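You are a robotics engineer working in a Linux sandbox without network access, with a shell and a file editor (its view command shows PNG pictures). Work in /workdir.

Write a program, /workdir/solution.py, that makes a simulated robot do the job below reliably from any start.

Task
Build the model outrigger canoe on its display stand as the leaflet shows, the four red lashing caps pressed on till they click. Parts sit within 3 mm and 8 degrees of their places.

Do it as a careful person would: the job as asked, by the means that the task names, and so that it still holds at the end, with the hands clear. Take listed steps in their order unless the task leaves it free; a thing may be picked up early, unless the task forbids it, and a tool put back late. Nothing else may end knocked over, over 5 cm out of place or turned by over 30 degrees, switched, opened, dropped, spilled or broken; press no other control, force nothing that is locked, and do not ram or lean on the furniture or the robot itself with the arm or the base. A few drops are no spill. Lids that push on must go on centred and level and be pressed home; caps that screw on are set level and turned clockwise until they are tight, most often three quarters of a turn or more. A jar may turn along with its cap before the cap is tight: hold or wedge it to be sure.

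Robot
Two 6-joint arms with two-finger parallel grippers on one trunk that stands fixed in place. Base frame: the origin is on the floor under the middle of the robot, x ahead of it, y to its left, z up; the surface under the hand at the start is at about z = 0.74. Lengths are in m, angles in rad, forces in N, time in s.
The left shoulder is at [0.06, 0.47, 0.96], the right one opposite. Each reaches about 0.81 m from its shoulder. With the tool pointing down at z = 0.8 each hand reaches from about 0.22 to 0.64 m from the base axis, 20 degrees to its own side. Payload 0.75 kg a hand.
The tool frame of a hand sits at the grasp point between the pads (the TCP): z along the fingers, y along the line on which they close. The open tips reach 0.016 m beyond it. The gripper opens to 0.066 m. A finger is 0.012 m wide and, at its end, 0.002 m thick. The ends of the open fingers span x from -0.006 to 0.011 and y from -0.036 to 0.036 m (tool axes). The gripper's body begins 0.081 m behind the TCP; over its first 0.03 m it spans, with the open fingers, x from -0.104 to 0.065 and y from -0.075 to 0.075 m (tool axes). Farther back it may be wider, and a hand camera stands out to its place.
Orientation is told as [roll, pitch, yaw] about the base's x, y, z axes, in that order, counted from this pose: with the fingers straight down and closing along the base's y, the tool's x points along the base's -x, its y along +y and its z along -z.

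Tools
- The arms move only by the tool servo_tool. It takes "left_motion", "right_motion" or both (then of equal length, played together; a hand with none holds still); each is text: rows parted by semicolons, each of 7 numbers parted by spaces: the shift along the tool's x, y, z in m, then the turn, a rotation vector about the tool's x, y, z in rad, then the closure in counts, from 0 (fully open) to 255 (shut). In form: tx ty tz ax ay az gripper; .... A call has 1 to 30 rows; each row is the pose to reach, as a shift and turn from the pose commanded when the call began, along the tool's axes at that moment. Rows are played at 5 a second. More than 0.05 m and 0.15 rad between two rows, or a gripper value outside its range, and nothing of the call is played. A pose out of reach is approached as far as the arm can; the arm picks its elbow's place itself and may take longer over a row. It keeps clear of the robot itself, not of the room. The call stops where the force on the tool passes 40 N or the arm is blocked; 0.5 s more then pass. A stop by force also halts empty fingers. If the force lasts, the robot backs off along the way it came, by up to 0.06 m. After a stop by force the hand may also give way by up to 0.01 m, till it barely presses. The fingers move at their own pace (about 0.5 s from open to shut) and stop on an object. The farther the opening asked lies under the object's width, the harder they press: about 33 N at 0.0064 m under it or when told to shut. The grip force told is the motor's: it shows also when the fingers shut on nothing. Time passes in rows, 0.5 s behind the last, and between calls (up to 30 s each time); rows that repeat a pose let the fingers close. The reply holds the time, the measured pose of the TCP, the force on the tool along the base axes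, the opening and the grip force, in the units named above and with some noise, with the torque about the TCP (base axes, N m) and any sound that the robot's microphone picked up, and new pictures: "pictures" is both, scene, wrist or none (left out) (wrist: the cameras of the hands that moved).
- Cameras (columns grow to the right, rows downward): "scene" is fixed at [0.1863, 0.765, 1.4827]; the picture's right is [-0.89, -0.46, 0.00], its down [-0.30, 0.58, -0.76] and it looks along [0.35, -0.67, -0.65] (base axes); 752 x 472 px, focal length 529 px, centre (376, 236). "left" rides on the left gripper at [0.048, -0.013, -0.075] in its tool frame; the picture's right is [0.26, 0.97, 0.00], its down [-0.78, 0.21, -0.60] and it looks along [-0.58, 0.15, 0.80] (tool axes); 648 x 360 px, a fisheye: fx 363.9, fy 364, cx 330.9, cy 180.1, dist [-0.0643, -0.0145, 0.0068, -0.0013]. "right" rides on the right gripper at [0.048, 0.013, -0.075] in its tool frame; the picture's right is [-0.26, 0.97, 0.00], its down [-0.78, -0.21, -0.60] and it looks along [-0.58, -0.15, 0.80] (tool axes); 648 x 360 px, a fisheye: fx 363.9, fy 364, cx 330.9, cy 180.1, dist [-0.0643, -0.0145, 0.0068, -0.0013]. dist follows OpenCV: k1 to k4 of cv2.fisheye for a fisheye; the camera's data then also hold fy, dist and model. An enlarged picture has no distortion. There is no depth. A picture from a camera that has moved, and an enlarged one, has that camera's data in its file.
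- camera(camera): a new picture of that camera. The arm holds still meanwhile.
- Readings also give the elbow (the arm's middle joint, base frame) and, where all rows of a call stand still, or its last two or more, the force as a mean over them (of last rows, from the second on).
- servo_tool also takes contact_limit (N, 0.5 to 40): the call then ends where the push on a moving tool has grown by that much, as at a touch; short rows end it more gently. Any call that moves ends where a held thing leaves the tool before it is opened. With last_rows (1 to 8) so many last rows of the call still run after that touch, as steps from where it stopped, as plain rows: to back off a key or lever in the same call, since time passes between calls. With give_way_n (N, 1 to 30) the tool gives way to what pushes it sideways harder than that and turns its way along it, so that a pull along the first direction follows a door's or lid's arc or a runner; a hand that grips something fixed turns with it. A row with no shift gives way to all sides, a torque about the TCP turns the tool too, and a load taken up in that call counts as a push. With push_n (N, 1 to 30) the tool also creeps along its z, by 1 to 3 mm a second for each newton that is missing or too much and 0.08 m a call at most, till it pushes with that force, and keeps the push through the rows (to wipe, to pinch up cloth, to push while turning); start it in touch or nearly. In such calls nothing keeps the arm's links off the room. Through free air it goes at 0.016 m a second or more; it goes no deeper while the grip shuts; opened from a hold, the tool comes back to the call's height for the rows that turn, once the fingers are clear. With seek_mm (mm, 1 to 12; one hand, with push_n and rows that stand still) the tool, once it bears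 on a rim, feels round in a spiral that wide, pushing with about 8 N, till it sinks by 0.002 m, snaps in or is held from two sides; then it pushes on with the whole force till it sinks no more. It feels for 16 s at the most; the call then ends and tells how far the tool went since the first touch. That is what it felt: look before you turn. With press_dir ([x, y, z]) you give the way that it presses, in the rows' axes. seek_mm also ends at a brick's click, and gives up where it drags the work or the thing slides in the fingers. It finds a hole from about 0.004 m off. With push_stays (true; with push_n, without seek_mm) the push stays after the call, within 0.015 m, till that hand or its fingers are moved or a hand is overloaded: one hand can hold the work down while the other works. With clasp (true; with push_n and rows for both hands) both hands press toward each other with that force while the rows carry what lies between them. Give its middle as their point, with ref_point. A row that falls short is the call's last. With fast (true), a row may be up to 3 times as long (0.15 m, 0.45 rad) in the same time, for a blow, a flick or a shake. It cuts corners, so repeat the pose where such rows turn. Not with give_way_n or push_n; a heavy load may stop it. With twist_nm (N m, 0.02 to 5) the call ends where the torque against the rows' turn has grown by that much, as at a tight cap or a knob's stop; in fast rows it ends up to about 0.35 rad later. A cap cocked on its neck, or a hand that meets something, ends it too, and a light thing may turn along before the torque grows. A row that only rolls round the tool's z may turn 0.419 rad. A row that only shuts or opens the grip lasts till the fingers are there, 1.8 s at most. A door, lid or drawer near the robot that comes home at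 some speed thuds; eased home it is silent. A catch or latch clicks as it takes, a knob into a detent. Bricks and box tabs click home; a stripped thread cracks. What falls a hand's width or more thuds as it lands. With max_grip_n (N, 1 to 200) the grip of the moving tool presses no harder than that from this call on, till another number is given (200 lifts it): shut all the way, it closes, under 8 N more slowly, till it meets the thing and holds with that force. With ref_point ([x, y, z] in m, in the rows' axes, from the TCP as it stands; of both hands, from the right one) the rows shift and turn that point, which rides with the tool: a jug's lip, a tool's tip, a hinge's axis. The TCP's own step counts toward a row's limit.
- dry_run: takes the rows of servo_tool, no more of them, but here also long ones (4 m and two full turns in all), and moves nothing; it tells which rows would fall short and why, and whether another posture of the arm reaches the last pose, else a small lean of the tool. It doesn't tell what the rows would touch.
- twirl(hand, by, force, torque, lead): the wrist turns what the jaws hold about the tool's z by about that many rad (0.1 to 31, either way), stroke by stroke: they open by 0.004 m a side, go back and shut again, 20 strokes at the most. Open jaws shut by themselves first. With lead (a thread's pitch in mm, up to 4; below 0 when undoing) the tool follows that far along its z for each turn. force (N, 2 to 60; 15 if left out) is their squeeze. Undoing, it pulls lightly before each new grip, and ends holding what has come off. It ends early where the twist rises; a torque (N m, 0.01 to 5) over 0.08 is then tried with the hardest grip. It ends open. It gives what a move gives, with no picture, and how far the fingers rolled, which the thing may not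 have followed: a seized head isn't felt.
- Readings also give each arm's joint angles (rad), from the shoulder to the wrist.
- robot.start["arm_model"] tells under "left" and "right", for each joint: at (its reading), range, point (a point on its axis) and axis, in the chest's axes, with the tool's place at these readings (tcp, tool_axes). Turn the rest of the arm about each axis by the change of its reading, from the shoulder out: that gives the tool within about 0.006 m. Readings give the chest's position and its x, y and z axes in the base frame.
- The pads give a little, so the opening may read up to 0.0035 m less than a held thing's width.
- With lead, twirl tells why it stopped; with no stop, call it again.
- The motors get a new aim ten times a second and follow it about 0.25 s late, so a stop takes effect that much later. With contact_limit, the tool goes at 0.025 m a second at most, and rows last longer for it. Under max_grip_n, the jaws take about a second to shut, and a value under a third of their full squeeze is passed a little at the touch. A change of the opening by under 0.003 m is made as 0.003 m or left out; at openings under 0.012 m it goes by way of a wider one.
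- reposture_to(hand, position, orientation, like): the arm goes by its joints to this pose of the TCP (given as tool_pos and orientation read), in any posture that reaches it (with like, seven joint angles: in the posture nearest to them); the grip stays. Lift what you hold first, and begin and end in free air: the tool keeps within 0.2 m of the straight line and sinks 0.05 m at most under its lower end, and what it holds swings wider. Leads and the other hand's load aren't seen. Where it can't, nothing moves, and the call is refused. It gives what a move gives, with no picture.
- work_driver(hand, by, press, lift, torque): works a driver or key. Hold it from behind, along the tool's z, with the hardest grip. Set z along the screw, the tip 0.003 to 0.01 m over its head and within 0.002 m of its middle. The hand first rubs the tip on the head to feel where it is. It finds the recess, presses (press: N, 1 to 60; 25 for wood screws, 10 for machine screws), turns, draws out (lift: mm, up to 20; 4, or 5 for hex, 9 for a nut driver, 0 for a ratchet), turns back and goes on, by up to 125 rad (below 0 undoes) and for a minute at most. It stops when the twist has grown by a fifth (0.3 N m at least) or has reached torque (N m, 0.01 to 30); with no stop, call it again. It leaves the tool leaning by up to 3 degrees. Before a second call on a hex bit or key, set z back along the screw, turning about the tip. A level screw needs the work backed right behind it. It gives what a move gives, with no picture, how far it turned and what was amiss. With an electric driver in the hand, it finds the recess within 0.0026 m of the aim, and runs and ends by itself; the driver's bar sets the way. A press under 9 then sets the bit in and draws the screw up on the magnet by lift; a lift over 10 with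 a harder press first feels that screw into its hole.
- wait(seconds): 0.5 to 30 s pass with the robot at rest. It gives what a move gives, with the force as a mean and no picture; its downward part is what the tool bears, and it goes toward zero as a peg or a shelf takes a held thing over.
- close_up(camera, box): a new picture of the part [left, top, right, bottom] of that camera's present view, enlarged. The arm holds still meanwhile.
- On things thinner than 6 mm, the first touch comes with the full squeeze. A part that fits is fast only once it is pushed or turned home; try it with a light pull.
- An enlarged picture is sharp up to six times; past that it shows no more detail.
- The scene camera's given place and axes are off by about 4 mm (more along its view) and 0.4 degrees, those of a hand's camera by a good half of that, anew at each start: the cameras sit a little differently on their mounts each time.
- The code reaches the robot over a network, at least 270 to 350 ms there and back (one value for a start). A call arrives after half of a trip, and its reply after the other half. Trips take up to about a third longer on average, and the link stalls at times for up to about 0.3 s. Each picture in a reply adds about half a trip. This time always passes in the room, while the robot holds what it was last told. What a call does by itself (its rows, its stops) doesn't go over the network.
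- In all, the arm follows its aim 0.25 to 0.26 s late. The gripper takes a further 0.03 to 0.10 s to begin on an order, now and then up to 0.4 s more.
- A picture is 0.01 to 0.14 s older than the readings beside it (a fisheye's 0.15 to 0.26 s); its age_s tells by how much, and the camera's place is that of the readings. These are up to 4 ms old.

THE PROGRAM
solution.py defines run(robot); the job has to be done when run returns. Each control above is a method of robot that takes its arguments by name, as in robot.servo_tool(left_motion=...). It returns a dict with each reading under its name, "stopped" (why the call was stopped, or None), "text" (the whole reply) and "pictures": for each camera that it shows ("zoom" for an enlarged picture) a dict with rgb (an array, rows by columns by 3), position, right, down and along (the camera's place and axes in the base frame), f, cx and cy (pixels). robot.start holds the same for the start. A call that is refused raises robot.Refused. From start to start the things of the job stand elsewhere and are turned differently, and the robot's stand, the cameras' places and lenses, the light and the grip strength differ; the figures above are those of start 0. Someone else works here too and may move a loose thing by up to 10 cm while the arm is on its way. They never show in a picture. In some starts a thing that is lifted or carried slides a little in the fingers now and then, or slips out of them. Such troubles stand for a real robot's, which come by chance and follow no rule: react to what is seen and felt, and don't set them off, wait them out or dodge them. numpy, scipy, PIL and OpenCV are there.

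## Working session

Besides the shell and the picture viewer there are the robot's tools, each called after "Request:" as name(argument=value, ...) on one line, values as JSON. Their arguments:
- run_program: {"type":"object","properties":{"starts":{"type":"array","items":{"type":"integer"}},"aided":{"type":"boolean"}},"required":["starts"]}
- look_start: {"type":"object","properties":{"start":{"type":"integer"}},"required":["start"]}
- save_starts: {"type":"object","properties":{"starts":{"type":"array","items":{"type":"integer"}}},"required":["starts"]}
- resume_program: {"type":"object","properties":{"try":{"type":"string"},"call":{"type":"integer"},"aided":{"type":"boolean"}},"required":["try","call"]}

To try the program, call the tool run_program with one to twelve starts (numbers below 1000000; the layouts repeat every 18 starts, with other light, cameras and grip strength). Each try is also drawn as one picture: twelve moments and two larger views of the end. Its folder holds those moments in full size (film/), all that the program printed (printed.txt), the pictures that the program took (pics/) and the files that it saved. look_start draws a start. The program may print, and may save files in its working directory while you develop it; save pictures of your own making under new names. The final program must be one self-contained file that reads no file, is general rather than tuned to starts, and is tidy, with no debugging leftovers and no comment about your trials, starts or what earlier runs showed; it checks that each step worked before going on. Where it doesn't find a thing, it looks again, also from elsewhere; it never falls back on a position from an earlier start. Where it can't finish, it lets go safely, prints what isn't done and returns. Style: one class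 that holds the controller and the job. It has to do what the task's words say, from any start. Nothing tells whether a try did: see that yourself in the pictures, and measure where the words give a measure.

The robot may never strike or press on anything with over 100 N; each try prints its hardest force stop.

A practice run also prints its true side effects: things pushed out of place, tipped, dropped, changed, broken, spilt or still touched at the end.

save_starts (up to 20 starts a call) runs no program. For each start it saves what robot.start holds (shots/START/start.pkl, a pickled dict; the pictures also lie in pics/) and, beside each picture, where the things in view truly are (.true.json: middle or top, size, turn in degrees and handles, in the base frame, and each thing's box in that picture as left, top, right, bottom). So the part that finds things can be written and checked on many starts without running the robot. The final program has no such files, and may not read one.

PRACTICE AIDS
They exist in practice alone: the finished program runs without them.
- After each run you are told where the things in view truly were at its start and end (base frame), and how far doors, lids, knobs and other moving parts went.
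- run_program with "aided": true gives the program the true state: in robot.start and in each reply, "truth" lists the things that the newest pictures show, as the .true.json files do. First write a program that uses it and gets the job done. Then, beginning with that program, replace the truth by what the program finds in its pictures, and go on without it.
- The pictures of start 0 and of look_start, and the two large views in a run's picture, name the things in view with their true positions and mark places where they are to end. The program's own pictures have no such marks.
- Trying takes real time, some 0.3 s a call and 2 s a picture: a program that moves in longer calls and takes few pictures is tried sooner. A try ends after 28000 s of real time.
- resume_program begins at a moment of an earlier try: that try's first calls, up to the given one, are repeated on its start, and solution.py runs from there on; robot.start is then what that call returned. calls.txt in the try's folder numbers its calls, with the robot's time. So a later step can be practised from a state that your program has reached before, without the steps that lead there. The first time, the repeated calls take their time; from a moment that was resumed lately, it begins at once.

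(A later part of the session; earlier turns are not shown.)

```bash
cd /workdir/src; cat hands.py
```

```text
from core import *

REST = {hand: frame(DOWN, [0.24, 0.42 * SIDE[hand], 1.07]) for hand in HANDS}


class Hands(Core):
    def note(self, *words):
        pass

    # -------------------------------------------------------------- looking

    def look(self, camera, things, points=None, margin=0.012):
        """Photographs the points, or else the things, and fits the things to the picture."""
        if points is None:
            points = np.concatenate([apply(self.pose(thing), thing.form.corners) for thing in things])
        return self.match(self.photograph(camera, points, margin), things)

    def viewpoint(self, hand, points, distances, busy=(), across=(), unlike=(), without=()):
        """A pose from which the hand's camera sees the points, apart from the busy points and not along the ways across."""
        arm, centre, now = self.arms[hand], np.mean(points, 0), self.joints(hand)
        ahead, options = apply(arm.camera.T, unit(np.array([0, -0.25, 1]))) - arm.camera.T[:3, 3], []
        for yaw, pitch, roll, distance in self.random.uniform([-2.4, -1.0, -0.6, distances[0]], [2.4, 0.9, 0.6, distances[1]], (500, 4)):
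            R = rotation(Z * (yaw - 0.5 * SIDE[hand])) @ rotation(Y * pitch) @ rotation(X * roll) @ DOWN
            eye = centre - R @ ahead * distance
            options.append((frame(R, eye - R @ arm.camera.T[:3, 3]), eye))
        here = self.pose(arm.camera)
        if unit(apply(inverse(here), centre)) @ unit([0, -0.2, 1]) > 0.9 and distances[0] * 0.8 < norm(here[:3, 3] - centre) < distances[1] * 1.1:
            options.append((self.tool(hand), here[:3, 3]))
        rated = []
        for T, eye in options:
            q, ray = self.solve(hand, T), unit(centre - eye)
            if leeway(q) > 0.1 and T[0, 3] > 0.16 and ray[2] < -0.25:
                cost = norm(centre - eye) / distances[1] + 0.1 * norm(q - now) + sum(2 * (ray @ way) ** 2 for way in across) + sum(3 * max(0, ray @ way + 0.2) ** 2 for way in unlike)
                rated.append((cost + max(0, 0.3 - leeway(q)), T, q, eye))
        bodies = [(form, W) for thing, form, W, _ in self.bodies(arm.camera)
                  if not any(thing is t for t in without) and not (thing == "finger" and norm(W[:3, 3] - self.tool(hand)[:3, 3]) < 0.04)]
        solid, best = self.obstacles(hand), (np.inf, None)
        for cost, T, q, eye in sorted(rated, key=lambda option: option[0]):
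            if cost >= best[0]:
                break
            if self.clearance(hand, q, solid, self.opening(hand), self.load(hand)) > 0.025 and (
                    not len(busy) or self.clearance(hand, q, busy, WIDEST) > 0.028):
                shown = unhidden(points - eye, np.arange(len(points)), [(form, shifted(W, -eye), -1 * MM) for form, W in bodies])
                best = min(best, (cost + 3 * (1 - len(shown) / len(points)), T), key=lambda option: option[0])
        return best[1]

    def peer(self, hand, points, distances, opening=WIDEST, **demands):
        """Takes the hand to a viewpoint, if there is one."""
        T = self.viewpoint(hand, points, distances, **demands)
        if T is not None:
            self.travel(hand, T, None if self.arms[hand].load else opening)
        return T is not None

    def retire(self, hand):
        if norm((self.tool(hand) - REST[hand])[:3, 3]) > 0.04:
            self.travel(hand, REST[hand], None if self.arms[hand].load else WIDEST)

    # -------------------------------------------------------------- choosing grasps

    def goal(self, step):
        """Where a step's part belongs, given where the parts that hold it are."""
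        frames = [self.pose(host.thing) @ inverse(host.T) @ step.T for host in step.hosts]
        points = np.array([apply(W, point) for W, point in zip(frames, step.points)])
        R = frames[0][:3, :3]
        if len(points) == 2:
            R = swing(R @ unit(step.points[1] - step.points[0]), unit(points[1] - points[0])) @ R
        return frame(R, points.mean(0) - R @ step.points.mean(0))

    def awkwardness(self, hand, T, width, lift=0.04):
        """A cost for the hand to stand at each T, go up by lift and back off, minding only its joints and the table."""
        room = leeway(self.solve(hand, T))
        free = (room > 0.03) & (tip_height(T, spread_for(width)) > TABLE) & (body_height(hand, T) > TABLE + 7 * MM)
        near = T[free]
        free[free] = np.minimum(*[leeway(self.solve(hand, shifted(near, way))) for way in (Z * lift, near[..., :3, 2] * -0.045)]) > 0
        return np.where(free, 3 * np.maximum(0, 0.3 - room) + 0.5 * np.arccos(np.clip(-T[..., 2, 2], -1, 1)) ** 2, np.inf)

    def tightness(self, hand, T, width, points):
        """A cost for how near the points the hand comes at T and on its way in."""
        gap = self.clearance(hand, self.solve(hand, T), points, spread_for(width), floor=0)
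        if gap < 2.5 * MM or self.clearance(hand, self.solve(hand, T @ frame(p=Z * -0.045)), points, spread_for(width), floor=0) < 4 * MM:
            return np.inf
        return max(0, 1 - gap / (8 * MM))

    def stances(self, name, W, hand, points, lift=0.04, askew=0):
        """For each grasp of a part at W, the least cost, and the turn of the part that has it."""
        spec = KINDS[name]
        points = points[norm(points - apply(W, spec.form.centre), axis=1) < spec.form.radius + 0.33]
        tools, widths = skewed(W @ spec.tools, spec.widths, askew)
        tools = raised(tools, widths)
        rough = self.awkwardness(hand, tools, widths, lift) + np.where(widths > WIDEST - 6 * MM, np.inf, 0)
        costs, turns = np.full(len(tools), np.inf), np.zeros(len(tools), int)
        for i, width in enumerate(widths[:, 0]):
            for j in np.argsort(rough[i]):
                if rough[i, j] >= costs[i] - 0.1:
                    break
                costs[i], turns[i] = min((costs[i], turns[i]), (rough[i, j] + self.tightness(hand, tools[i, j], width, points), j))
        return costs, turns

    def access(self, thing, without=()):
        """The cost of taking up a part, and how far askew the fingers have to come for it."""
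        points = self.cloud([thing, *without])
        for askew in (0,) if thing.kind not in ("seat", "boom", "prow") or thing.parent else (0, 0.35, -0.35, 0.7, -0.7):
            cost = min(self.stances(thing.kind, self.pose(thing), hand, points, askew=askew)[0].min() for hand in HANDS) + 3 * abs(askew)
            if np.isfinite(cost):
                return cost, askew
        return np.inf, 0

    @staticmethod
    def leverage(step):
        """For each grasp, a cost for being beside the part's weight and far from its joints."""
        spec = KINDS[step.kind]
        return np.array([norm((g.point - spec.weight_at)[:2]) / 0.06 + norm(g.point - step.points.mean(0)) / 0.15 for g in spec.grasps])

    def free_spots(self, thing, points, keep_out=np.zeros((0, 3))):
        """Poses in which the part could be put down on the table, with a cost for each."""
        spec, (near, far, right, left) = KINDS[thing.kind], self.table
        low = cKDTree(np.concatenate([points[::3], keep_out[::3]])[:, :2])
        upright = spec.rests[0][2, 2] > 0.999
        poses = np.array([placed(x, y, TABLE / MM, yaw) @ rest for rest in spec.rests[:2] + spec.rests[:1]
                          for x, y, yaw in self.random.uniform([near / MM, right / MM, 0], [far / MM, left / MM, 7], (700, 3))])
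        outline = thinned(spec.form.skin, 40) @ poses[:, :2, :3].transpose(0, 2, 1) + poses[:, None, :2, 3]
        room = np.minimum(low.query(outline, distance_upper_bound=0.06)[0].min(1), 0.06)
        inside = ((outline > [near + 0.025, right]) & (outline < [far, left])).all((1, 2))
        costs = (0.06 - room) / 0.04 + (poses[:, 2, 2] < 0.999) * 1.5 * upright
        return poses[inside & (room > 0.018)], costs[inside & (room > 0.018)]

    def pair_gap(self, spec, hand, mine, theirs):
        """The gap between the two grippers when they hold one part, the grasps given by their flat indices."""
        key = (mine, theirs)[::SIDE[hand]]
        if key not in spec.gaps:
            (A, a), (B, b) = [(spec.tools.reshape(-1, 4, 4)[i], spread_for(spec.widths[i // len(spec.turns), 0])) for i in key]
            spec.gaps[key] = -1 if A[:3, 2] @ B[:3, 2] > 0.55 or norm(apply(A, PAD) - apply(B, PAD)) < 0.018 else min(
                gripper_gap("left", apply(inverse(A) @ B, gripper_points("right", b, 5)), a),
                gripper_gap("right", apply(inverse(B) @ A, gripper_points("left", a, 5)), b))
        return spec.gaps[key]

    def plan(self, thing, finish, changes=2):
        """The cheapest way to end up holding a part, given the cost of finishing with each hand and grasp.

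        Gives the cost and the first hold: hand, grasp, turn of the part, and the change of grasp that follows, if any.
        """
        spec, points, held = KINDS[thing.kind], self.cloud([thing]), getattr(thing.parent, "hand", None)
        count, askew = len(spec.grasps), 0 if held else self.access(thing)[1]
        if held:
            start = {hand: (np.where((np.arange(count) == self.nearest_grasp(thing)[0]) & (hand == held), 0, np.inf), np.zeros(count, int)) for hand in HANDS}
        else:
            start = {hand: self.stances(thing.kind, self.pose(thing), hand, points, askew=askew) for hand in HANDS}
        values, nexts, stops = finish, {hand: [None] * count for hand in HANDS}, None
        for depth in range(changes + 1):
            cost, hand, i = min((cost, hand, i) for hand in HANDS for i, cost in enumerate(start[hand][0] + values[hand]))
            if cost < 3 * (depth + 1) or depth == changes or all(np.isinf(costs).all() for costs in values.values()):
                return cost, Record(hand=hand, grasp=spec.grasps[i], turn=spec.turns[start[hand][1][i]], change=nexts[hand][i], askew=askew)
            stops = stops or self.stops(thing, points)
            better = {hand: values[hand].copy() for hand in HANDS}
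            for hand in HANDS:
                for change in (self.relay, self.handover):
                    for i, cost, how in change(spec, hand, stops, values, points):
                        if cost < better[hand][i]:
                            better[hand][i], nexts[hand][i] = cost, how
            values = better

    def stops(self, thing, points):
        """Poses on the table and in the air in which a part could change its grasp, with each hand's cost of each grasp there."""
        spec = KINDS[thing.kind]
        spots, costs = self.free_spots(thing, points)
        some = np.argsort(costs + 4 * np.abs(spots[:, 1, 3]) + self.random.uniform(0, 1.5, len(costs)))[:40 if len(spec.turns) > 2 else 160]
        air = np.array([frame(R, centre - R @ spec.weight_at) for R, centre in zip(
            Rotation.random(250, self.random).as_matrix(), self.random.uniform([0.27, -0.07, 0.93], [0.4, 0.07, 1.04], (250, 3)))])
        solid = cKDTree(points)
        air = air[[len(spec.turns) <= 2 and solid.query(apply(W, thinned(spec.form.skin, 40)))[0].min() > 0.05
                   and apply(W, spec.form.corners)[:, 2].min() > TABLE + 0.05 for W in air]]
        table = {hand: self.awkwardness(hand, raised(spots[some, None, None] @ spec.tools, spec.widths), spec.widths) for hand in HANDS}
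        aloft = {hand: 0.3 * self.awkwardness(hand, air[:, None, None] @ spec.tools, spec.widths, 0) for hand in HANDS}
        return Record(spots=spots[some], spot_costs=costs[some], table=table, air=air, aloft=aloft)

    def relay(self, spec, hand, stops, values, points):
        """For each of the hand's grasps, the best place to put the part down and take it anew."""
        def checked(hand, costs, spot):
            """The least of the costs (by grasp and turn) at a spot that has room for the hand."""
            for flat in np.argsort(costs, axis=None)[:6]:
                i, j = divmod(flat, costs.shape[1])
                if np.isfinite(costs[i, j]):
                    width = spec.grasps[i].width
                    cost = costs[i, j] + self.tightness(hand, raised(stops.spots[spot] @ spec.tools[i, j], width), width, points[::2])
                    if np.isfinite(cost):
                        return cost, j
            return np.inf, 0

        onward = stops.spot_costs + [min(checked(other, stops.table[other][spot] + values[other][:, None], spot)[0] for other in HANDS)
                                     for spot in range(len(stops.spots))]
        totals = stops.table[hand] + onward[:, None, None] + 2
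        for i in range(len(spec.grasps)):
            for spot in np.argsort(totals[:, i].min(1))[:4]:
                cost, j = checked(hand, np.where(np.arange(len(spec.grasps))[:, None] == i, totals[spot], np.inf), spot)
                if np.isfinite(cost):
                    yield i, cost, Record(T=stops.spots[spot] @ spec.turns[j], taker=None)
                    break

    def handover(self, spec, hand, stops, values, points):
        """For each of the hand's grasps, the best pose and grasp in which the other hand takes the part over."""
        other, turns = OTHER[hand], len(spec.turns)
        if not len(stops.air):
            return
        takes = (stops.aloft[other] + values[other][:, None]).reshape(len(stops.air), -1)
        takers = [j for j in np.argsort(takes.min(0))[:70] if np.isfinite(takes[:, j].min())]
        for i in range(len(spec.grasps) if takers else 0):
            totals, best = stops.aloft[hand][:, i, :1] + takes[:, takers] + 2, (np.inf, None)
            for k in np.argsort(totals.min(0))[:30]:
                stop = totals[:, k].argmin()
                if totals[stop, k] >= best[0]:
                    break
                gap = self.pair_gap(spec, hand, i * turns, takers[k])
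                cost = totals[stop, k] + 2 * max(0, 1 - gap / (16 * MM))
                if gap > 7 * MM and cost < best[0]:
                    best = cost, Record(T=stops.air[stop], taker=spec.grasps[takers[k] // turns], turn=spec.turns[takers[k] % turns])
            yield i, *best

    def nearest_grasp(self, thing):
        """The indices of the grasp and turn that come closest to how a part is held."""
        spec = KINDS[thing.kind]
        off = thing.T @ spec.tools
        misses = norm(off[..., :3, :3] @ PAD + off[..., :3, 3] - PAD, axis=-1) / 0.02 + norm(off[..., :3, :3] - np.eye(3), axis=(-2, -1))
        return np.unravel_index(misses.argmin(), misses.shape)

    # -------------------------------------------------------------- taking and letting go

    def rename(self, thing, turn):
        """Gives a symmetric part the frame that is turned by turn."""
        A = adjoint(inverse(turn))
        thing.T = thing.T @ turn
        self.covariance[thing.at] = A @ self.covariance[thing.at]
        self.covariance[:, thing.at] = self.covariance[:, thing.at] @ A.T

    def settle(self, hand, T, point, within, tries=4, speed=0.05):
        """Goes to T and corrects till the point (in the tool's frame) is within these mm along the base axes."""
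        for _ in range(tries):
            miss = apply(self.tool(hand), point) - apply(T, point)
            if norm(miss / (np.array(within) * MM)) < 1 and angle(self.tool(hand), T) < 0.012:
                return
            self.slide(hand, T, speed)

    def make_room(self, hand, poses, load=None):
        """Sends the other hand to its rest if it is in the way of these poses."""
        other = OTHER[hand]
        points = self.arm_cloud(other, self.joints(other), self.opening(other), self.load(other))
        if any(self.clearance(hand, self.solve(hand, T), points, WIDEST, load, floor=0) < 0.028 for T in poses):
            self.travel(other, REST[other])

    def pick(self, thing, hand, grasp, askew=0):
        arm, opening = self.arms[hand], spread_for(skewed(grasp.T, grasp.width, askew)[1])

        def stance(back):
            return raised(*skewed(self.pose(thing) @ grasp.T, grasp.width, askew)) @ frame(p=-Z * back)

        giver = getattr(thing.parent, "hand", None)
        if not giver:
            self.make_room(hand, [stance(0), stance(0.045)])
        wide = self.clearance(hand, self.solve(hand, stance(0.045)), self.obstacles(hand), WIDEST) > 8 * MM
        self.travel(hand, stance(0.045), WIDEST if wide else opening)
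        self.loosen(thing, [1.5, 1.5, 0.2], [0.003, 0.003, 0.02])
        self.sighted(arm.camera, thing)
        arm.closure, arm.grasp = int(np.interp(opening, *CLOSURES)), grasp
        self.slide(hand, stance(0.02))
        self.sighted(arm.camera, thing, apply(self.pose(thing), grasp.point))
        self.slide(hand, stance(0))
        self.settle(hand, stance(0), PAD, [1.6, 1.6, 1.6], 3)
        self.grip(hand, 0)
        self.note("grip", thing.kind, hand, round(self.opening(hand) / MM, 1), round(grasp.width / MM, 1))
        if not -5 * MM < self.opening(hand) - grasp.width < 2.5 * MM or self.opening(hand) < 0.8 * MM:
            self.open_and_leave(hand)
            self.lose(thing, "the fingers did not close on the %s" % thing.kind)
        self.attach(thing, arm)
        arm.load, arm.held_at = thing, self.opening(hand)
        if giver:
            self.open_and_leave(giver)
        point, closing = apply(thing.T, grasp.point), thing.T[:3, :3] @ grasp.T[:3, 1]
        R = swing(closing, Y)
        thing.T = frame(R, point * [1, 0, 1] - R @ point) @ thing.T
        self.loosen(thing, np.add([0.7, 0.7, 0.5], 4 * abs(askew)), [0.015, 0.025, 0.015], self.tool(hand) @ frame(p=PAD))

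    def lose(self, thing, why, fallen=False):
        """Gives up a thing's pose, unless it is in a hand, and with it the step."""
        if not hasattr(thing.parent, "hand"):
            self.attach(thing, None)
            thing.found, thing.fallen = False, thing.fallen or fallen
        raise Setback(why)

    def sighted(self, camera, thing, point=None):
        """Makes sure of a thing's pose, or of its part around a point between the fingers."""
        things = [thing, *(self.fingers(camera.parent) if point is not None else [])]
        points = None if point is None else [point, *[apply(self.pose(finger), PAD) for finger in things[1:]]]
        scores = self.look(camera, things, points, 0.02 if point is None else min(0.045, 0.012 + thing.form.radius))
        self.note("  sighted", thing.kind, scores)
        if scores[0] < (FAIR if point is None else POOR) and not self.regain(thing, [camera]):
            self.lose(thing, "the %s is not where it was" % thing.kind)

    def regain(self, thing, cameras):
        """Finds a thing again that has shifted a little, in the fingers or where it stands."""
        hand, W, memory = getattr(thing.parent, "hand", None), self.pose(thing), self.remember()
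        about = self.tool(hand) @ frame(p=PAD) if hand else frame(p=self.middle(thing))
        shift, turn = np.array([[6, 0.5, 6], [0.02, 0.4, 0.02]] if hand else [[5, 5, 2], [0.04, 0.04, 0.15]])
        views = [self.expose(self.photograph(camera, apply(W, thing.form.corners), 0.03), self.things) for camera in cameras]
        steps = self.random.normal(size=(1500, 6)) * np.r_[shift * MM, turn]
        poses = np.array([about @ twist(step) for step in steps]) @ inverse(about) @ W
        T = best_poses(views, thing.form, poses, 0.3 * shift + 0.6, 0.15 * turn + 0.01, apply(inverse(W), about[:3, 3]), 8, about[:3, :3])[0][0]
        thing.T = inverse(self.pose(thing.parent)) @ T
        self.loosen(thing, 0.3 * shift + 0.5, 0.15 * turn + 0.01, about)
        scores = np.array([self.match(view, [thing])[0] for view in views])
        self.note("  REGAIN", thing.kind, scores, untwist(inverse(about) @ self.pose(thing) @ inverse(W) @ about) * 1e3)
        if not (scores > FAIR).any() or (scores < POOR).any():
            self.restore(memory)
            return False
        return True

    def open_and_leave(self, hand):
        arm = self.arms[hand]
        arm.load = None
        self.grip(hand, spread_for(arm.grasp.width))
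        self.slide(hand, self.tool(hand) @ frame(p=-Z * 0.045), 0.1)

    def release(self, hand, parent):
        thing = self.arms[hand].load
        self.attach(thing, parent)
        self.loosen(thing, [0.7, 0.7, 1.5], 0.02)
        self.open_and_leave(hand)

    def carry(self, hand, W):
        """Takes the held part to the pose W."""
        T = W @ inverse(self.arms[hand].load.T)
        self.make_room(hand, [T, shifted(T, Z * 0.04), shifted(T, Z * -0.03)], self.load(hand))
        self.travel(hand, T)

    def put_down(self, hand, W):
        thing = self.arms[hand].load
        self.carry(hand, shifted(W, Z * 0.025))
        self.loosen_grip(hand)
        self.sighted(self.arms[hand].camera, thing)
        for height in (0.006, -0.001):
            self.slide(hand, shifted(W, Z * height) @ inverse(thing.T), 0.04, learn=height > 0)
        self.release(hand, None)
        self.lay(thing, 2, 0.05)
        thing.fallen = True
        self.sighted(self.arms[hand].camera, thing)

    def loosen_grip(self, hand):
        """Allows for the held part's having crept in the fingers."""
        self.loosen(self.arms[hand].load, [1, 0.3, 1], [0.01, 0.035, 0.01], self.tool(hand) @ frame(p=PAD))

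    def set_aside(self, hand, keep_out=np.zeros((0, 3))):
        """Puts the held part down on a free spot of the table."""
        thing, points, width = self.arms[hand].load, self.cloud(), self.arms[hand].grasp.width
        spots, costs = self.free_spots(thing, points, keep_out)
        tools = raised(spots @ inverse(thing.T), width)
        costs = costs + self.awkwardness(hand, tools, width) + 3 * norm(spots[:, :2, 3] - [0.4, 0.25 * SIDE[hand]], axis=1)
        for i in np.argsort(costs)[:60]:
            if np.isfinite(costs[i] + self.tightness(hand, tools[i], width, points)):
                return self.put_down(hand, spots[i])
        raise Setback("no place to put the %s down" % thing.kind)

    def ground(self, points, without=None):
        """The height of the table, the stand's board or a rack under these points."""
        height = TABLE + 0 * points[..., 0]
        for thing in self.things:
            if thing.kind in TOPS and thing.found and thing is not without:
                over = (np.abs(apply(inverse(self.pose(thing)), points)[..., :2]) < TOPS[thing.kind][:2]).all(-1)
                height = np.where(over, TABLE + TOPS[thing.kind][2], height)
        return height

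    def resting(self, thing):
        """The pose at rest on the ground that is nearest to a thing's own."""
        spec, W = KINDS[thing.kind], self.pose(thing)
        rest = max((rest @ turn for rest in spec.rests for turn in spec.turns), key=lambda rest: rest[2, :3] @ W[2, :3])
        yaw = heading(frame(swing(W[:3, :3] @ rest[2, :3], Z) @ W[:3, :3] @ rest[:3, :3].T))
        weight = apply(W, spec.weight_at)
        return frame(rotation(Z * yaw), [*weight[:2], self.ground(weight, thing)]) @ rest

    def lay(self, thing, shift, turn, about=None):
        """Takes it that a thing has come to rest on the table, near its present pose."""
        self.put(thing, None, self.resting(thing))
        self.loosen(thing, [shift, shift, 0.2], [0.002, 0.002, turn], about)

    def fetch(self, thing, finish):
        """Gets hold of a part, changing the grasp as often as it takes; gives the hand."""
        for changes in (3, 2, 2, 1, 1, 0):
            if not hasattr(thing.parent, "hand"):
                self.uncover(thing)
            cost, hold = self.plan(thing, finish, changes)
            self.note("plan %.2f" % cost, hold.hand, hold.grasp.point * 1e3, hold.grasp.T[:3, 2], hold.change and ("handover" if hold.change.taker else "relay"))
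            if np.isinf(cost):
                break
            if hasattr(thing.parent, "hand"):
                self.rename(thing, KINDS[thing.kind].turns[self.nearest_grasp(thing)[1]])
            else:
                self.rename(thing, hold.turn)
                self.pick(thing, hold.hand, hold.grasp, hold.askew)
                self.slide(hold.hand, shifted(self.tool(hold.hand), Z * 0.035))
            if not hold.change:
                return hold.hand
            if hold.change.taker:
                self.carry(hold.hand, hold.change.T)
                self.rename(thing, hold.change.turn)
                self.loosen_grip(hold.hand)
                self.pick(thing, OTHER[hold.hand], hold.change.taker)
                self.slide(hold.hand, self.tool(hold.hand) @ frame(p=-Z * 0.03), 0.1)
                self.travel(hold.hand, REST[hold.hand])
            else:
                self.put_down(hold.hand, hold.change.T)
        raise Setback("no way to take the %s to its place" % thing.kind)

    def uncover(self, thing):
        """Puts aside the loose parts that keep the hands from a thing."""
        while np.isinf(self.access(thing)[0]):
            loose = sorted((other for other in self.loose() if other is not thing and not other.blocked),
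                           key=lambda other: norm(self.middle(other) - self.middle(thing)) - other.form.radius)[:5]
            for count in (1, 2, 3):
                cost, group = min([(self.access(thing, group)[0] + sum(other.form.radius for other in group) / 0.06, group)
                                   for group in itertools.combinations(loose, count)], key=lambda option: option[0], default=(np.inf, ()))
                if np.isfinite(cost):
                    break
            else:
                raise Setback("no way to take the %s" % thing.kind)
            thing.blocked, middle = True, self.middle(thing)
            try:
                self.park(min(group, key=lambda other: self.access(other)[0]), middle + circle(0, 0, 0, 70) * MM)
            finally:
                thing.blocked = False

    def loose(self):
        return [thing for thing in self.things if thing.found and thing.parent is None and KINDS[thing.kind].grasps and thing.kind != "stand"]

    def park(self, thing, keep_out):
        """Moves a part to a free spot of the table."""
        self.note("park", thing.kind)
        spec = KINDS[thing.kind]
        spots, costs = self.free_spots(thing, self.cloud([thing]), keep_out)
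        tools = raised(spots[np.argsort(costs)[:80], None, None] @ spec.tools, spec.widths)
        finish = {hand: np.sort(self.awkwardness(hand, tools, spec.widths).min(2), 0)[:3].sum(0) / 3 for hand in HANDS}
        self.set_aside(self.fetch(thing, finish), keep_out)

    def finishing(self, step, thing):
        points = self.cloud([thing])
        return {hand: 1.5 * self.stances(step.kind, self.goal(step), hand, points, step.depth + 0.02)[0] + self.leverage(step) for hand in HANDS}
```

```bash
cd /workdir/src; cat seek.py fit.py
```

```text
from hands import *

WORK_AREA = np.array([[0.21, -0.66], [0.76, 0.66]])
CELLS = np.array([(x, y, TABLE + 0.008) for x in np.arange(0.27, 0.73, 0.025) for y in np.arange(-0.575, 0.58, 0.025)])
LOOKOUTS = ((0.31, 0.07, -0.15), (0.44, 0.2, -0.5), (0.48, 0.46, -0.15), (0.3, 0.36, -0.15))


class Seek(Hands):
    # -------------------------------------------------------------- finding things

    def overview(self, hand):
        """A wide picture of what the hand's camera sees in front of the fingers; it also tells the table's colour."""
        camera = self.arms[hand].camera
        view = self.expose(self.photograph(camera, apply(self.pose(camera), unit(np.array([0, -0.25, 1]))), 0.57))
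        pixels = np.argwhere(view.free[::8, ::8])[:, ::-1] * 8
        spots = self.rays_to(view, pixels, TABLE)[:, :2]
        x, y = pixels[((spots > WORK_AREA[0] + 0.1) & (spots < WORK_AREA[1] - 0.08)).all(1)].T
        if len(x) > 100:
            camera.table = view.table = np.median(view.image[y, x], 0)
        return view

    def rays_to(self, view, pixels, heights):
        """Where the rays through these pixels come down to these heights."""
        eye = self.pose(view.camera)
        rays = np.c_[(pixels - view.centre) / view.f, np.ones(len(pixels))] @ eye[:3, :3].T
        return eye[:3, 3] + rays * ((heights - eye[2, 3]) / np.minimum(rays[:, 2], -1e-3))[:, None]

    def on_table(self, view, name, rests, count=6000):
        """The poses in which the view may show a part that lies in one of these ways, and their likeness."""
        form, pixels, points = KINDS[name].form, [], []
        for tone in np.unique(form.tones[form.tones > 0]):
            found = np.argwhere((tone_maps(view)[tone] > 0.8) & view.free)[:, ::-1]
            spots = self.rays_to(view, found, TABLE)[:, :2]
            found, number = found[((spots > WORK_AREA[0]) & (spots < WORK_AREA[1])).all(1)], int(count * np.mean(form.tones == tone))
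            if len(found) > 30:
                pixels += list(self.random.choice(found, number))
                points += list(self.random.choice(form.skin[form.tones == tone], number))
        if len(pixels) < count / 8:
            return []
        turning, count = len(KINDS[name].turns) <= 2 or len(rests) > 1, len(pixels)
        poses = np.array(rests)[self.random.integers(len(rests), size=count)]
        poses[:, :3] = Rotation.from_rotvec(self.random.uniform(0, 2 * np.pi * turning, (count, 1)) * Z).as_matrix() @ poses[:, :3]
        points = np.einsum("nij,nj->ni", poses[:, :3, :3], points) + poses[:, :3, 3]
        ground = self.ground(self.rays_to(view, np.array(pixels), TABLE + 0.015 + points[:, 2]) - points)
        poses[:, :3, 3] += self.rays_to(view, np.array(pixels), ground + points[:, 2]) - points
        step = 0.22 * form.radius / MM + 2
        poses, _ = best_poses([view], form, poses, [step, step, 0], [0, 0, 0.35 * turning], form.centre)
        return list(zip(*best_poses([view], form, poses, [3, 3, 5], [0.05, 0.05, 0.03], form.centre, 12)))

    def in_rack(self, view, name):
        """The same for a part that stands in its rack."""
        rack, apart, height, lean = SLOTS[name]
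        if not self.the(rack).found:
            return []
        poses = np.array([self.pose(self.the(rack)) @ placed(x, 0, height) @ turn @ frame(rotation(Y * lean))
                          for x in (-apart, apart) for turn in KINDS[rack].turns[:2 // len(KINDS[name].turns)]])
        self.expose(view, [thing for thing in self.things if thing.kind.endswith("rack")])
        return list(zip(*best_poses([view], KINDS[name].form, poses, 2.5, 0.05, 0 * Z)))

    def confirm(self, camera, thing, T, racked):
        """Checks in an enlarged picture that the thing is at T (camera frame), and enters it there if so."""
        view = self.photograph(camera, apply(self.pose(camera) @ T, thing.form.corners))
        before, results = self.remember(), [(0.58, self.remember())]
        for settled in (True, False)[:1 + (thing.fallen or thing.kind in ("platform", "prow"))]:
            self.put(thing, camera, T)
            middle = self.middle(thing)
            self.loosen(thing, [1, 1, 7], [0.06, 0.06, 0.03], frame(swing(Z, unit(middle - self.pose(camera)[:3, 3])), middle))
            self.attach(thing, None)
            if settled and racked:
                rack, apart, height, _ = SLOTS[thing.kind]
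                slots = [apply(self.pose(self.the(rack)), np.array([x, 0, height]) * MM) for x in (-apart, apart)]
                self.assume(thing, frame(thing.T[:3, :3], min(slots, key=lambda slot: norm(slot - thing.T[:3, 3]))), 1.5, 1, self.the(rack))
            elif settled:
                self.assume(thing, self.resting(thing), [99, 99, 0.4], [0.004, 0.004, 9])
            results.append((np.nan_to_num(self.align(view, [thing])[0]) - 0.03 * (not settled), self.remember()))
            self.restore(before)
        self.restore(max(results, key=lambda result: result[0])[1])
        self.note("confirm", thing.kind, [round(r[0], 2) for r in results[1:]], thing.found and (self.middle(thing) * 1e3).round())
        return thing.found

    def scan(self, hand):
        """Looks from where the hand is: forgets the loose things that aren't at their places, and finds those that are missing."""
        view = self.overview(hand)
        known = [thing for thing in self.things if thing.found and thing.parent is None and inside(view, apply(view.back, self.middle(thing)))]
        self.note("known", self.match(view, known[:5]))
        for thing in known:
            if KINDS[thing.kind].grasps and thing.step is None:
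                beneath = [other for other in known if other is thing or not KINDS[other.kind].grasps]
                like = best_poses([self.expose(view, beneath)], thing.form, self.pose(thing)[None], 1.5, 0.02, thing.form.centre, 1)[1][0]
                thing.found = like[2] < 0.7 or merit(like) > 0.5
                if merit(like) < 0.6 and like[2] >= 0.7: self.note("  weak", thing.kind, like)
        cells = apply(view.back, CELLS)
        x, y = np.clip(project(view, cells), 0, view.size - 1).astype(int).T
        room = cv2.distanceTransform(self.expose(view).free.astype(np.uint8), cv2.DIST_L2, 3)[y, x] * cells[:, 2] / view.f
        self.searched += (np.clip(room / 0.025, 0, 1) * np.minimum(0.3 / norm(cells, axis=1), 1)) ** 2
        for name in dict.fromkeys(thing.kind for thing in self.things if not thing.found):
            spec, missing = KINDS[name], [thing for thing in self.things if thing.kind == name and not thing.found]
            fallen = any(thing.fallen for thing in missing)
            options = [(T, like, True) for T, like in self.in_rack(view, name)] if name in SLOTS else []
            if fallen or name == "prow" or name not in SLOTS:
                self.expose(view, [thing for thing in self.things if thing.kind in TOPS and (fallen or name in ("prow", "platform"))])
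                options += [(T, like, False) for T, like in self.on_table(view, name, spec.rests if fallen or name == "prow" else spec.rests[:1])]
            options, tried = [(view.back @ T, like, racked) for T, like, racked in options], []
            for T, like, racked in sorted(options, key=lambda option: -merit(option[1])):
                middle = apply(T, spec.form.centre)
                if missing and merit(like) > 0.6 and like[1] > 0.5 and like[2] > 0.7 and all(
                        norm(np.cross(middle, ray)) > 0.009 + 0.2 * spec.form.radius for ray in tried):
                    tried.append(unit(middle))
                    self.note("  try", name, like)
                    if self.confirm(view.camera, missing[0], T, racked):
                        missing.pop(0)

    def search(self, wanted, near=None, views=20):
        """Looks from place to place, first near a point and where it has looked least, till the wanted things are found."""
        interest = 0.03 + (0 if near is None else np.exp(-0.5 * (norm((CELLS - near)[:, :2], axis=1) / 0.08) ** 2))
        around = norm(CELLS[:, None] - CELLS, axis=2) < 0.07
        for _ in range(views):
            if all(thing.found for thing in wanted):
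                return
            weights = interest * 0.1**self.searched * np.clip(cKDTree(self.cloud()[:, :2]).query(CELLS[:, :2])[0] / 0.02, 0.3, 1)
            patch = np.nonzero(around[np.argmax(around @ weights)])[0]
            points = CELLS[patch[np.argsort(-weights[patch])[:8]]]
            self.searched[patch] += 0.4
            nearer = HANDS[int(points[:, 1].mean() < 0)]
            hand = OTHER[nearer] if self.arms[nearer].load else nearer
            if not self.arms[OTHER[hand]].load:
                self.retire(OTHER[hand])
            if self.peer(hand, points, (0.28, 0.42), across=[X * 0.6, Y * 0.6]):
                self.note("search", (points.mean(0) * 1e3).round())
                self.scan(hand)

    def calibrate(self):
        """Learns the errors of each arm from views of the large parts and of its fingers."""
        large = [thing for thing in self.things[:3] if thing.found]
        points = np.array([self.middle(thing) + Z * 0.03 for thing in large])
        for hand, arm in self.arms.items():
            ray = 0 * X
            for opening in (WIDEST, 0.03, 0.01):
                if self.peer(hand, points, (0.24, 0.33), across=[ray], opening=opening):
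                    ray, fingers = unit(points.mean(0) - self.pose(arm.camera)[:3, 3]), self.fingers(arm)
                    self.note("cal", self.look(arm.camera, large),
                    self.look(arm.camera, fingers, [apply(self.pose(finger), PAD) for finger in fingers], 0.02))
            self.retire(hand)

    def survey(self):
        self.searched = np.zeros(len(CELLS))
        for name in KIT:
            self.add(name)
        for hand in HANDS:
            self.anchor(hand, self.solve(hand, frame(DOWN, [*self.tool(hand)[:2, 3], 1.08])))
        for hand in HANDS:
            self.retire(hand)
        for hand in HANDS:
            for x, y, yaw in LOOKOUTS:
                self.travel(hand, frame(rotation(Z * yaw * SIDE[hand]) @ DOWN, [x, y * SIDE[hand], 1.07]))
                self.scan(hand)
            self.retire(hand)
        self.search(self.things[:3])
        self.calibrate()
        self.search([thing for thing in self.things if thing.kind != "rail"])
        corners = self.cloud()[:, :2]
        self.table = corners[:, 0].min(), 0.68, corners[:, 1].min(), corners[:, 1].max()
from seek import *

SUBSETS = [list(joints) for count in range(6) for joints in itertools.combinations((0, 2, 3, 4, 5), count)]


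class Fit(Seek):
    # -------------------------------------------------------------- fitting a part

    def rel(self, step):
        d = untwist(inverse(self.goal(step)) @ self.pose(step.thing))
        return np.r_[d[:3] * 1e3, np.degrees(d[3:])].round(1)

    def misses(self, step):
        """How far each of a part's joints is from being home."""
        return apply(inverse(self.goal(step)) @ self.pose(step.thing), step.points) - step.points

    def height(self, step):
        return self.misses(step)[:, 2].max()

    def above(self, step, height):
        """The tool's pose that has the held part this high over its place."""
        return self.goal(step) @ frame(p=Z * height) @ inverse(step.thing.T)

    def watch(self, step, hand, across=()):
        """Brings the other hand's camera to see the joints from another side; gives the way it then looks."""
        other, T = OTHER[hand], self.above(step, 0)
        points = np.concatenate([apply(shifted(self.goal(step), Z * (step.depth + z)), step.points) for z in (0.003, 0.01)])
        busy = np.concatenate([self.arm_cloud(hand, self.solve(hand, shifted(T, Z * z)), 0.03, self.load(hand)) for z in (0, 0.05)])
        own = unit(points.mean(0) - (T @ self.arms[hand].camera.T)[:3, 3])
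        self.peer(other, points, (0.2, 0.36), busy=busy, across=[own, *across], without=[step.thing])
        return unit(points.mean(0) - self.pose(self.arms[other].camera)[:3, 3])

    def inspect(self, step, hand):
        """Fits a part and those that hold it to both hands' pictures; gives the scores, a row for each picture."""
        things = [step.thing, *{id(host): host.thing for host in step.hosts}.values()]
        points = np.concatenate([apply(self.pose(step.thing), step.points), apply(shifted(self.goal(step), Z * step.depth), step.points)])
        scores = np.array([self.look(self.arms[side].camera, things, points, 0.035) for side in (hand, OTHER[hand])])
        self.note("  insp", *scores.round(2), "rel", self.rel(step))
        return scores

    def make_sure(self, step, hand):
        """Inspects a part, and looks for it around its last pose if the pictures don't bear that out."""
        scores = self.inspect(step, hand)
        if (scores[:, 0] < FAIR).any() and self.regain(step.thing, [arm.camera for arm in self.arms.values()]):
            scores = self.inspect(step, hand)
        return scores

    def stir(self, step, shift, turn):
        """Allows for the stand and the parts that hold this one having been nudged."""
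        for host in step.hosts:
            self.loosen(host.thing, [shift, shift, 0.3 * shift], [0.3 * turn, 0.3 * turn, turn])

    def hover_turn(self, step, hand):
        """Chooses which way round a symmetric part goes in."""
        thing, points, width = step.thing, self.cloud(), self.arms[hand].grasp.width
        turns = KINDS[thing.kind].turns
        tools = self.goal(step) @ turns @ inverse(thing.T)
        costs = self.awkwardness(hand, tools, width, step.depth + 0.02) + [min(9, self.tightness(hand, T, width, points)) for T in tools]
        if costs.min() >= 9 and self.clearance(hand, self.solve(hand, tools[costs.argmin()]), points, width + 4 * MM) < 0 or np.isinf(costs.min()):
            self.set_aside(hand)
            raise Setback("the %s can't go in as it is held" % thing.kind)
        self.rename(thing, inverse(turns[costs.argmin()]))

    def present(self, step, hand):
        """Brings the held part over its place, with both cameras on it."""
        rays = []
        for _ in range(4):
            self.hover_turn(step, hand)
            self.carry(hand, shifted(self.goal(step), Z * (step.depth + 0.02)))
            rays.append(0.6 * self.watch(step, hand, rays))
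            self.loosen_grip(hand)
            self.stir(step, 0.4, 0.002)
            scores = self.make_sure(step, hand)
            if (scores[:, 1:] < POOR).all():
                self.lose(self.the("stand"), "the stand is not where it was")
            if scores[1, 0] > FAIR and not (scores < POOR).any() and angle(self.tool(hand), self.above(step, 0)) < 0.15:
                return
        if not (scores[:, 0] > FAIR).any():
            self.set_aside(hand)
            raise Setback("the %s can't be made out in the hand" % step.kind)

    def to_go(self, step, hand, height):
        """The twist (at the joints, base axes) that takes the held part to this height, and its change per joint."""
        W, T, point = self.tool(hand), self.above(step, height), apply(step.thing.T, step.points.mean(0))
        miss = np.r_[apply(T, point) - apply(W, point), untwist(T @ inverse(W))[3:]]
        return miss, adjoint(shifted(W, -apply(W, point))) @ jacobian(hand, self.joints(hand))

    def trim(self, step, hand):
        """Turns as few joints as will do, till a dip by the shoulder alone would lead the part into its joints."""
        spin = 0.5 * MM / max(norm(step.points[0] - step.points[-1]) / 2, 0.02)
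        weights = 1 / np.array([0.5 * MM, 0.5 * MM, 1, 0.015, 0.015, spin])
        for _ in range(7):
            miss, J = self.to_go(step, hand, step.depth - 0.5 * MM)
            dip = J[:, 1] / J[2, 1]
            miss, J = (miss - dip * miss[2]) * weights, (J - np.outer(dip, J[2])) * weights[:, None]
            ways = np.zeros((len(SUBSETS), 6))
            for way, joints in zip(ways[1:], SUBSETS[1:]):
                way[joints] = np.linalg.lstsq(J[:, joints], miss, rcond=None)[0]
            costs = ((miss - ways @ J.T) ** 2).sum(1) + 0.35 * (ways != 0) @ ((J * JITTER) ** 2).sum(0) + ((ways / 0.06) ** 2).sum(1)
            if norm(miss) < 1.1 or costs.argmin() == 0:
                break
            self.inch(hand, ways[costs.argmin()])
            if self.height(step) < step.depth + 1.2 * MM:
                self.slide(hand, self.above(step, step.depth + 0.005), 0.05)
        self.note("  trimmed", _, miss.round(1), round((self.height(step) - step.depth) * 1e3, 1))

    def dip(self, step, hand, height):
        arm, q, (miss, J) = self.arms[hand], self.joints(hand), self.to_go(step, hand, height)
        way = np.eye(6)[1] * miss[2] / J[2, 1]
        self.send(hand, [tool_at(hand, q + way - self.lag(arm, q, np.sign(way)))])

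    def wiggle(self, step, hand, height, radius):
        T, centre = self.above(step, height), apply(self.pose(step.thing), step.points.mean(0))
        sway = 8 * radius * (len(step.points) > 1)
        path = [frame(rotation(Z * sway * math.sin(2.3 * a)), centre + radius * np.array([math.cos(a), math.sin(a), 0])) @ shifted(T, -centre)
                for a in np.arange(9) * np.pi / 4]
        self.play(hand, [self.solve(hand, W) for W in (*path, T)], 0.05, learn=False)

    def lower(self, step, hand, radii):
        """Lowers the held part into its joints, circling with these radii where it sticks; tells whether it got home."""
        aim = step.depth - 3.5 * MM
        self.dip(step, hand, aim)
        while True:
            height = self.height(step)
            self.note("  down", round(aim * 1e3, 1), self.rel(step), self.reading[hand + "_contact_force"])
            if height < 1.1 * MM:
                return True
            if height - aim > 2.8 * MM:
                for radius in radii if height > step.depth - 3 * MM else (1, 1.8, 2.6):
                    self.wiggle(step, hand, height - 3 * MM, radius * MM)
                    self.note("  wiggle", radius, self.rel(step), self.reading[hand + "_contact_force"])
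                    if self.height(step) < max(height - 1.7 * MM, 1.1 * MM):
                        break
                else:
                    return self.height(step) < 2 * MM
                aim = self.height(step)
            if aim < -2.9 * MM:
                return height < 2 * MM
            aim = max(aim - 4 * MM, -3 * MM)
            self.slide(hand, self.above(step, aim), 0.03, learn=False)

    def insert(self, step, hand):
        """Fits the held part, lifting it and aiming anew as long as it doesn't go in."""
        lever = norm(self.arms[hand].grasp.point - step.points.mean(0))
        for attempt in range(4):
            for height in (0.009, 0.0045):
                self.slide(hand, self.above(step, step.depth + height), 0.05)
            if (self.make_sure(step, hand)[:, 0] < POOR).any():
                break
            self.trim(step, hand)
            home = self.lower(step, hand, () if lever > 0.035 and attempt < 2 else (1, 1.8, 2.6)[:attempt + 1])
            self.loosen_grip(hand)
            self.stir(step, 0.4, 0.002)
            scores = self.make_sure(step, hand)
            if self.height(step) > 1.6 * MM and (home or self.height(step) < step.depth - 3 * MM):
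                home = self.lower(step, hand, ())
            if home or self.height(step) < 1.6 * MM:
                return
            self.slide(hand, shifted(self.tool(hand), Z * (step.depth + 0.014 - self.height(step))), 0.05, learn=False)
            self.loosen_grip(hand)
            self.stir(step, 0.6, 0.003)
            self.make_sure(step, hand)
        self.slide(hand, shifted(self.tool(hand), Z * 0.02))
        raise Setback("the %s did not go in" % step.kind)

    def in_place(self, step):
        goal, W = self.goal(step), self.pose(step.thing)
        turns = KINDS[step.kind].turns
        turned = min(angle(goal @ turn, W) for turn in turns) if len(turns) <= 2 else math.acos(min(1, goal[:3, 2] @ W[:3, 2]))
        return norm(self.misses(step), axis=1).max() < 2.4 * MM and turned < 0.11

    def let_go(self, step, hand):
        """Leaves the part in its place, and checks that it stays there."""
        self.release(hand, self.the("stand"))
        self.stir(step, 0.4, 0.002)
        if not (self.make_sure(step, hand)[:, 0] > FAIR).any():
            self.lose(step.thing, "the %s has left its place" % step.kind, fallen=True)

    def face(self, thing, views):
        """Finds which way the tiki looks, from up to so many sides."""
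        yaws, scores, rays = np.radians(np.arange(0, 360, 3)), 0, []
        marks = Record(**{**vars(thing.form), "edges": thing.form.edges[~thing.form.edges[:, 3].any(1)]})
        for i in range(views):
            middle = self.middle(thing)
            hand = HANDS[int(middle[1] < 0) ^ (i % 2 and abs(middle[1]) < 0.2)]
            self.retire(OTHER[hand])
            if not self.peer(hand, middle + np.outer([-0.01, 0.015], Z), (0.13, 0.26), across=[0.8 * Z], unlike=rays, without=[thing]):
                continue
            camera = self.arms[hand].camera
            rays.append(unit((middle - self.pose(camera)[:3, 3]) * [1, 1, 0]))
            view = self.photograph(camera, apply(self.pose(thing), thing.form.corners))
            self.match(view, [thing])
            T, covers = inverse(self.pose(camera)) @ self.pose(thing), [cover[1:] for cover in self.covers(view) if cover[0] is not thing]
            lines = [outline(view, marks, T @ placed(yaw=yaw), covers, 400) for yaw in yaws]
            gain = view.f * MM / T[2, 3]
            scores = scores + np.array([(closeness(view, line.pixels, line.normals, 1.5 + 0.4 * gain) - 0.35).sum() * 4 / gain for line in lines])
            self.note("  face", hand, rays[-1], round(scores.max()), scores.argmax() * 3, round(np.roll(scores, -scores.argmax())[8:-8].max()))
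            if scores.max() > 20 + max(0, np.roll(scores, -scores.argmax())[8:-8].max()):
                self.rename(thing, placed(yaw=yaws[scores.argmax()]))
                self.loosen(thing, 0.2, [0.003, 0.003, 0.04])
                self.match(view, [thing])
                return True
        return False

    def poke_poses(self, hand, point, points):
        """Poses in which the shut fingertips rest on a point from above, the best first, each with its cost."""
        turns = self.random.uniform([-np.pi, -0.8, -0.5], [np.pi, 0.8, 0.5], (400, 3)) * np.c_[np.ones(400), self.random.random((400, 2)) ** 2]
        tools = np.array([frame(rotation(Z * yaw) @ rotation([roll, lean, 0]) @ DOWN, point) for yaw, lean, roll in turns])
        tools = np.array([T @ frame(p=np.array([-3.5 + np.clip(T[2, 0] * 15, -3, 3), 0, -16]) * MM) for T in tools])
        costs = self.awkwardness(hand, tools, 0)
        for i in np.argsort(costs)[:np.isfinite(costs).sum()]:
            if self.clearance(hand, self.solve(hand, shifted(tools[i], Z * 0.012)), points, 0) > 8 * MM:
                yield costs[i], tools[i]

    def lean_on(self, hand, q, force):
        """Pushes straight down from the posture q, by aiming each joint beyond it as its share of the force demands."""
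        J = jacobian(hand, q + self.arms[hand].offset)
        push = -force * self.frames(hand, q)[-1][2, :3]
        aim = q + J.T @ np.r_[push, np.cross(PAD + Z * 0.005, push)] / STIFFNESS - self.lag(self.arms[hand], q, np.eye(6)[1])
        self.send(hand, [between(self.arms[hand].aim, tool_at(hand, aim), share) for share in (0.5, 1, 1)])

    def press(self, steps):
        """Presses home the two caps on the hull or on the float, with both hands so that it can't tip."""
        caps = dict(zip(HANDS, sorted(steps, key=lambda step: -self.middle(step.thing)[1])))
        tops = {hand: apply(self.pose(step.thing), Z * 0.016) for hand, step in caps.items()}
        points, pairs = self.cloud(), []
        for cost, T in itertools.islice(self.poke_poses("left", tops["left"], points), 25):
            busy = np.concatenate([self.arm_cloud("left", self.solve("left", shifted(T, Z * z)), 0.03) for z in (-0.01, 0.03)])
            for more, W in itertools.islice(self.poke_poses("right", tops["right"], points), 25):
                if self.clearance("right", self.solve("right", W), busy, 0.02) > 0.025:
                    pairs.append((cost + more, {"left": T, "right": W}))
                    break
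            if len(pairs) > 3:
                break
        if not pairs:
            raise Setback("no room to press the caps")
        poses = min(pairs, key=lambda pair: pair[0])[1]
        self.make_room("left", [poses["left"], shifted(poses["left"], Z * 0.03)])
        touch = {}
        for hand, step in caps.items():
            T = inverse(self.pose(step.thing)) @ poses[hand]
            self.travel(hand, shifted(poses[hand], Z * 0.025), 0)
            self.note(self.look(self.arms[hand].camera, [step.thing, step.hosts[0].thing, *self.fingers(self.arms[hand])], self.middle(step.thing), 0.04))
            touch[hand] = self.pose(step.thing) @ T
            self.settle(hand, shifted(touch[hand], Z * 0.006), PAD, [1.2, 1.2, 2])
        for hand in HANDS:
            self.slide(hand, touch[hand], 0.03, learn=False)
        touch, forces = {hand: self.joints(hand) for hand in HANDS}, dict.fromkeys(HANDS, 0)
        try:
            for force, (hand, step) in itertools.product(range(5, 44, 4), caps.items()):
                if not all(step.clicked for step in steps) and (not step.clicked or forces[hand] < 0.5 * force):
                    forces[hand] = force
                    try:
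                        self.lean_on(hand, touch[hand], force)
                    finally:
                        if "snap" in self.reading.get("heard", ""):
                            (caps[OTHER[hand]] if step.clicked else step).clicked = True
                    off = (self.tool(hand) - self.frames(hand, touch[hand])[-1])[:3, 3]
                    self.note("  press", hand, force, (off * 1e3).round(1), self.reading[hand + "_contact_force"])
                    if norm(off) > 6 * MM:
                        break
        except Setback as setback:
            self.note(setback)
        for share in (0.4, 0):
            for hand in sorted(HANDS, key=forces.get, reverse=True):
                self.lean_on(hand, touch[hand], share * forces[hand])
        for hand in HANDS:
            self.slide(hand, shifted(self.frames(hand, touch[hand])[-1], Z * 0.03))
        if not all(step.clicked for step in steps):
            raise Setback("a cap has not clicked")
```

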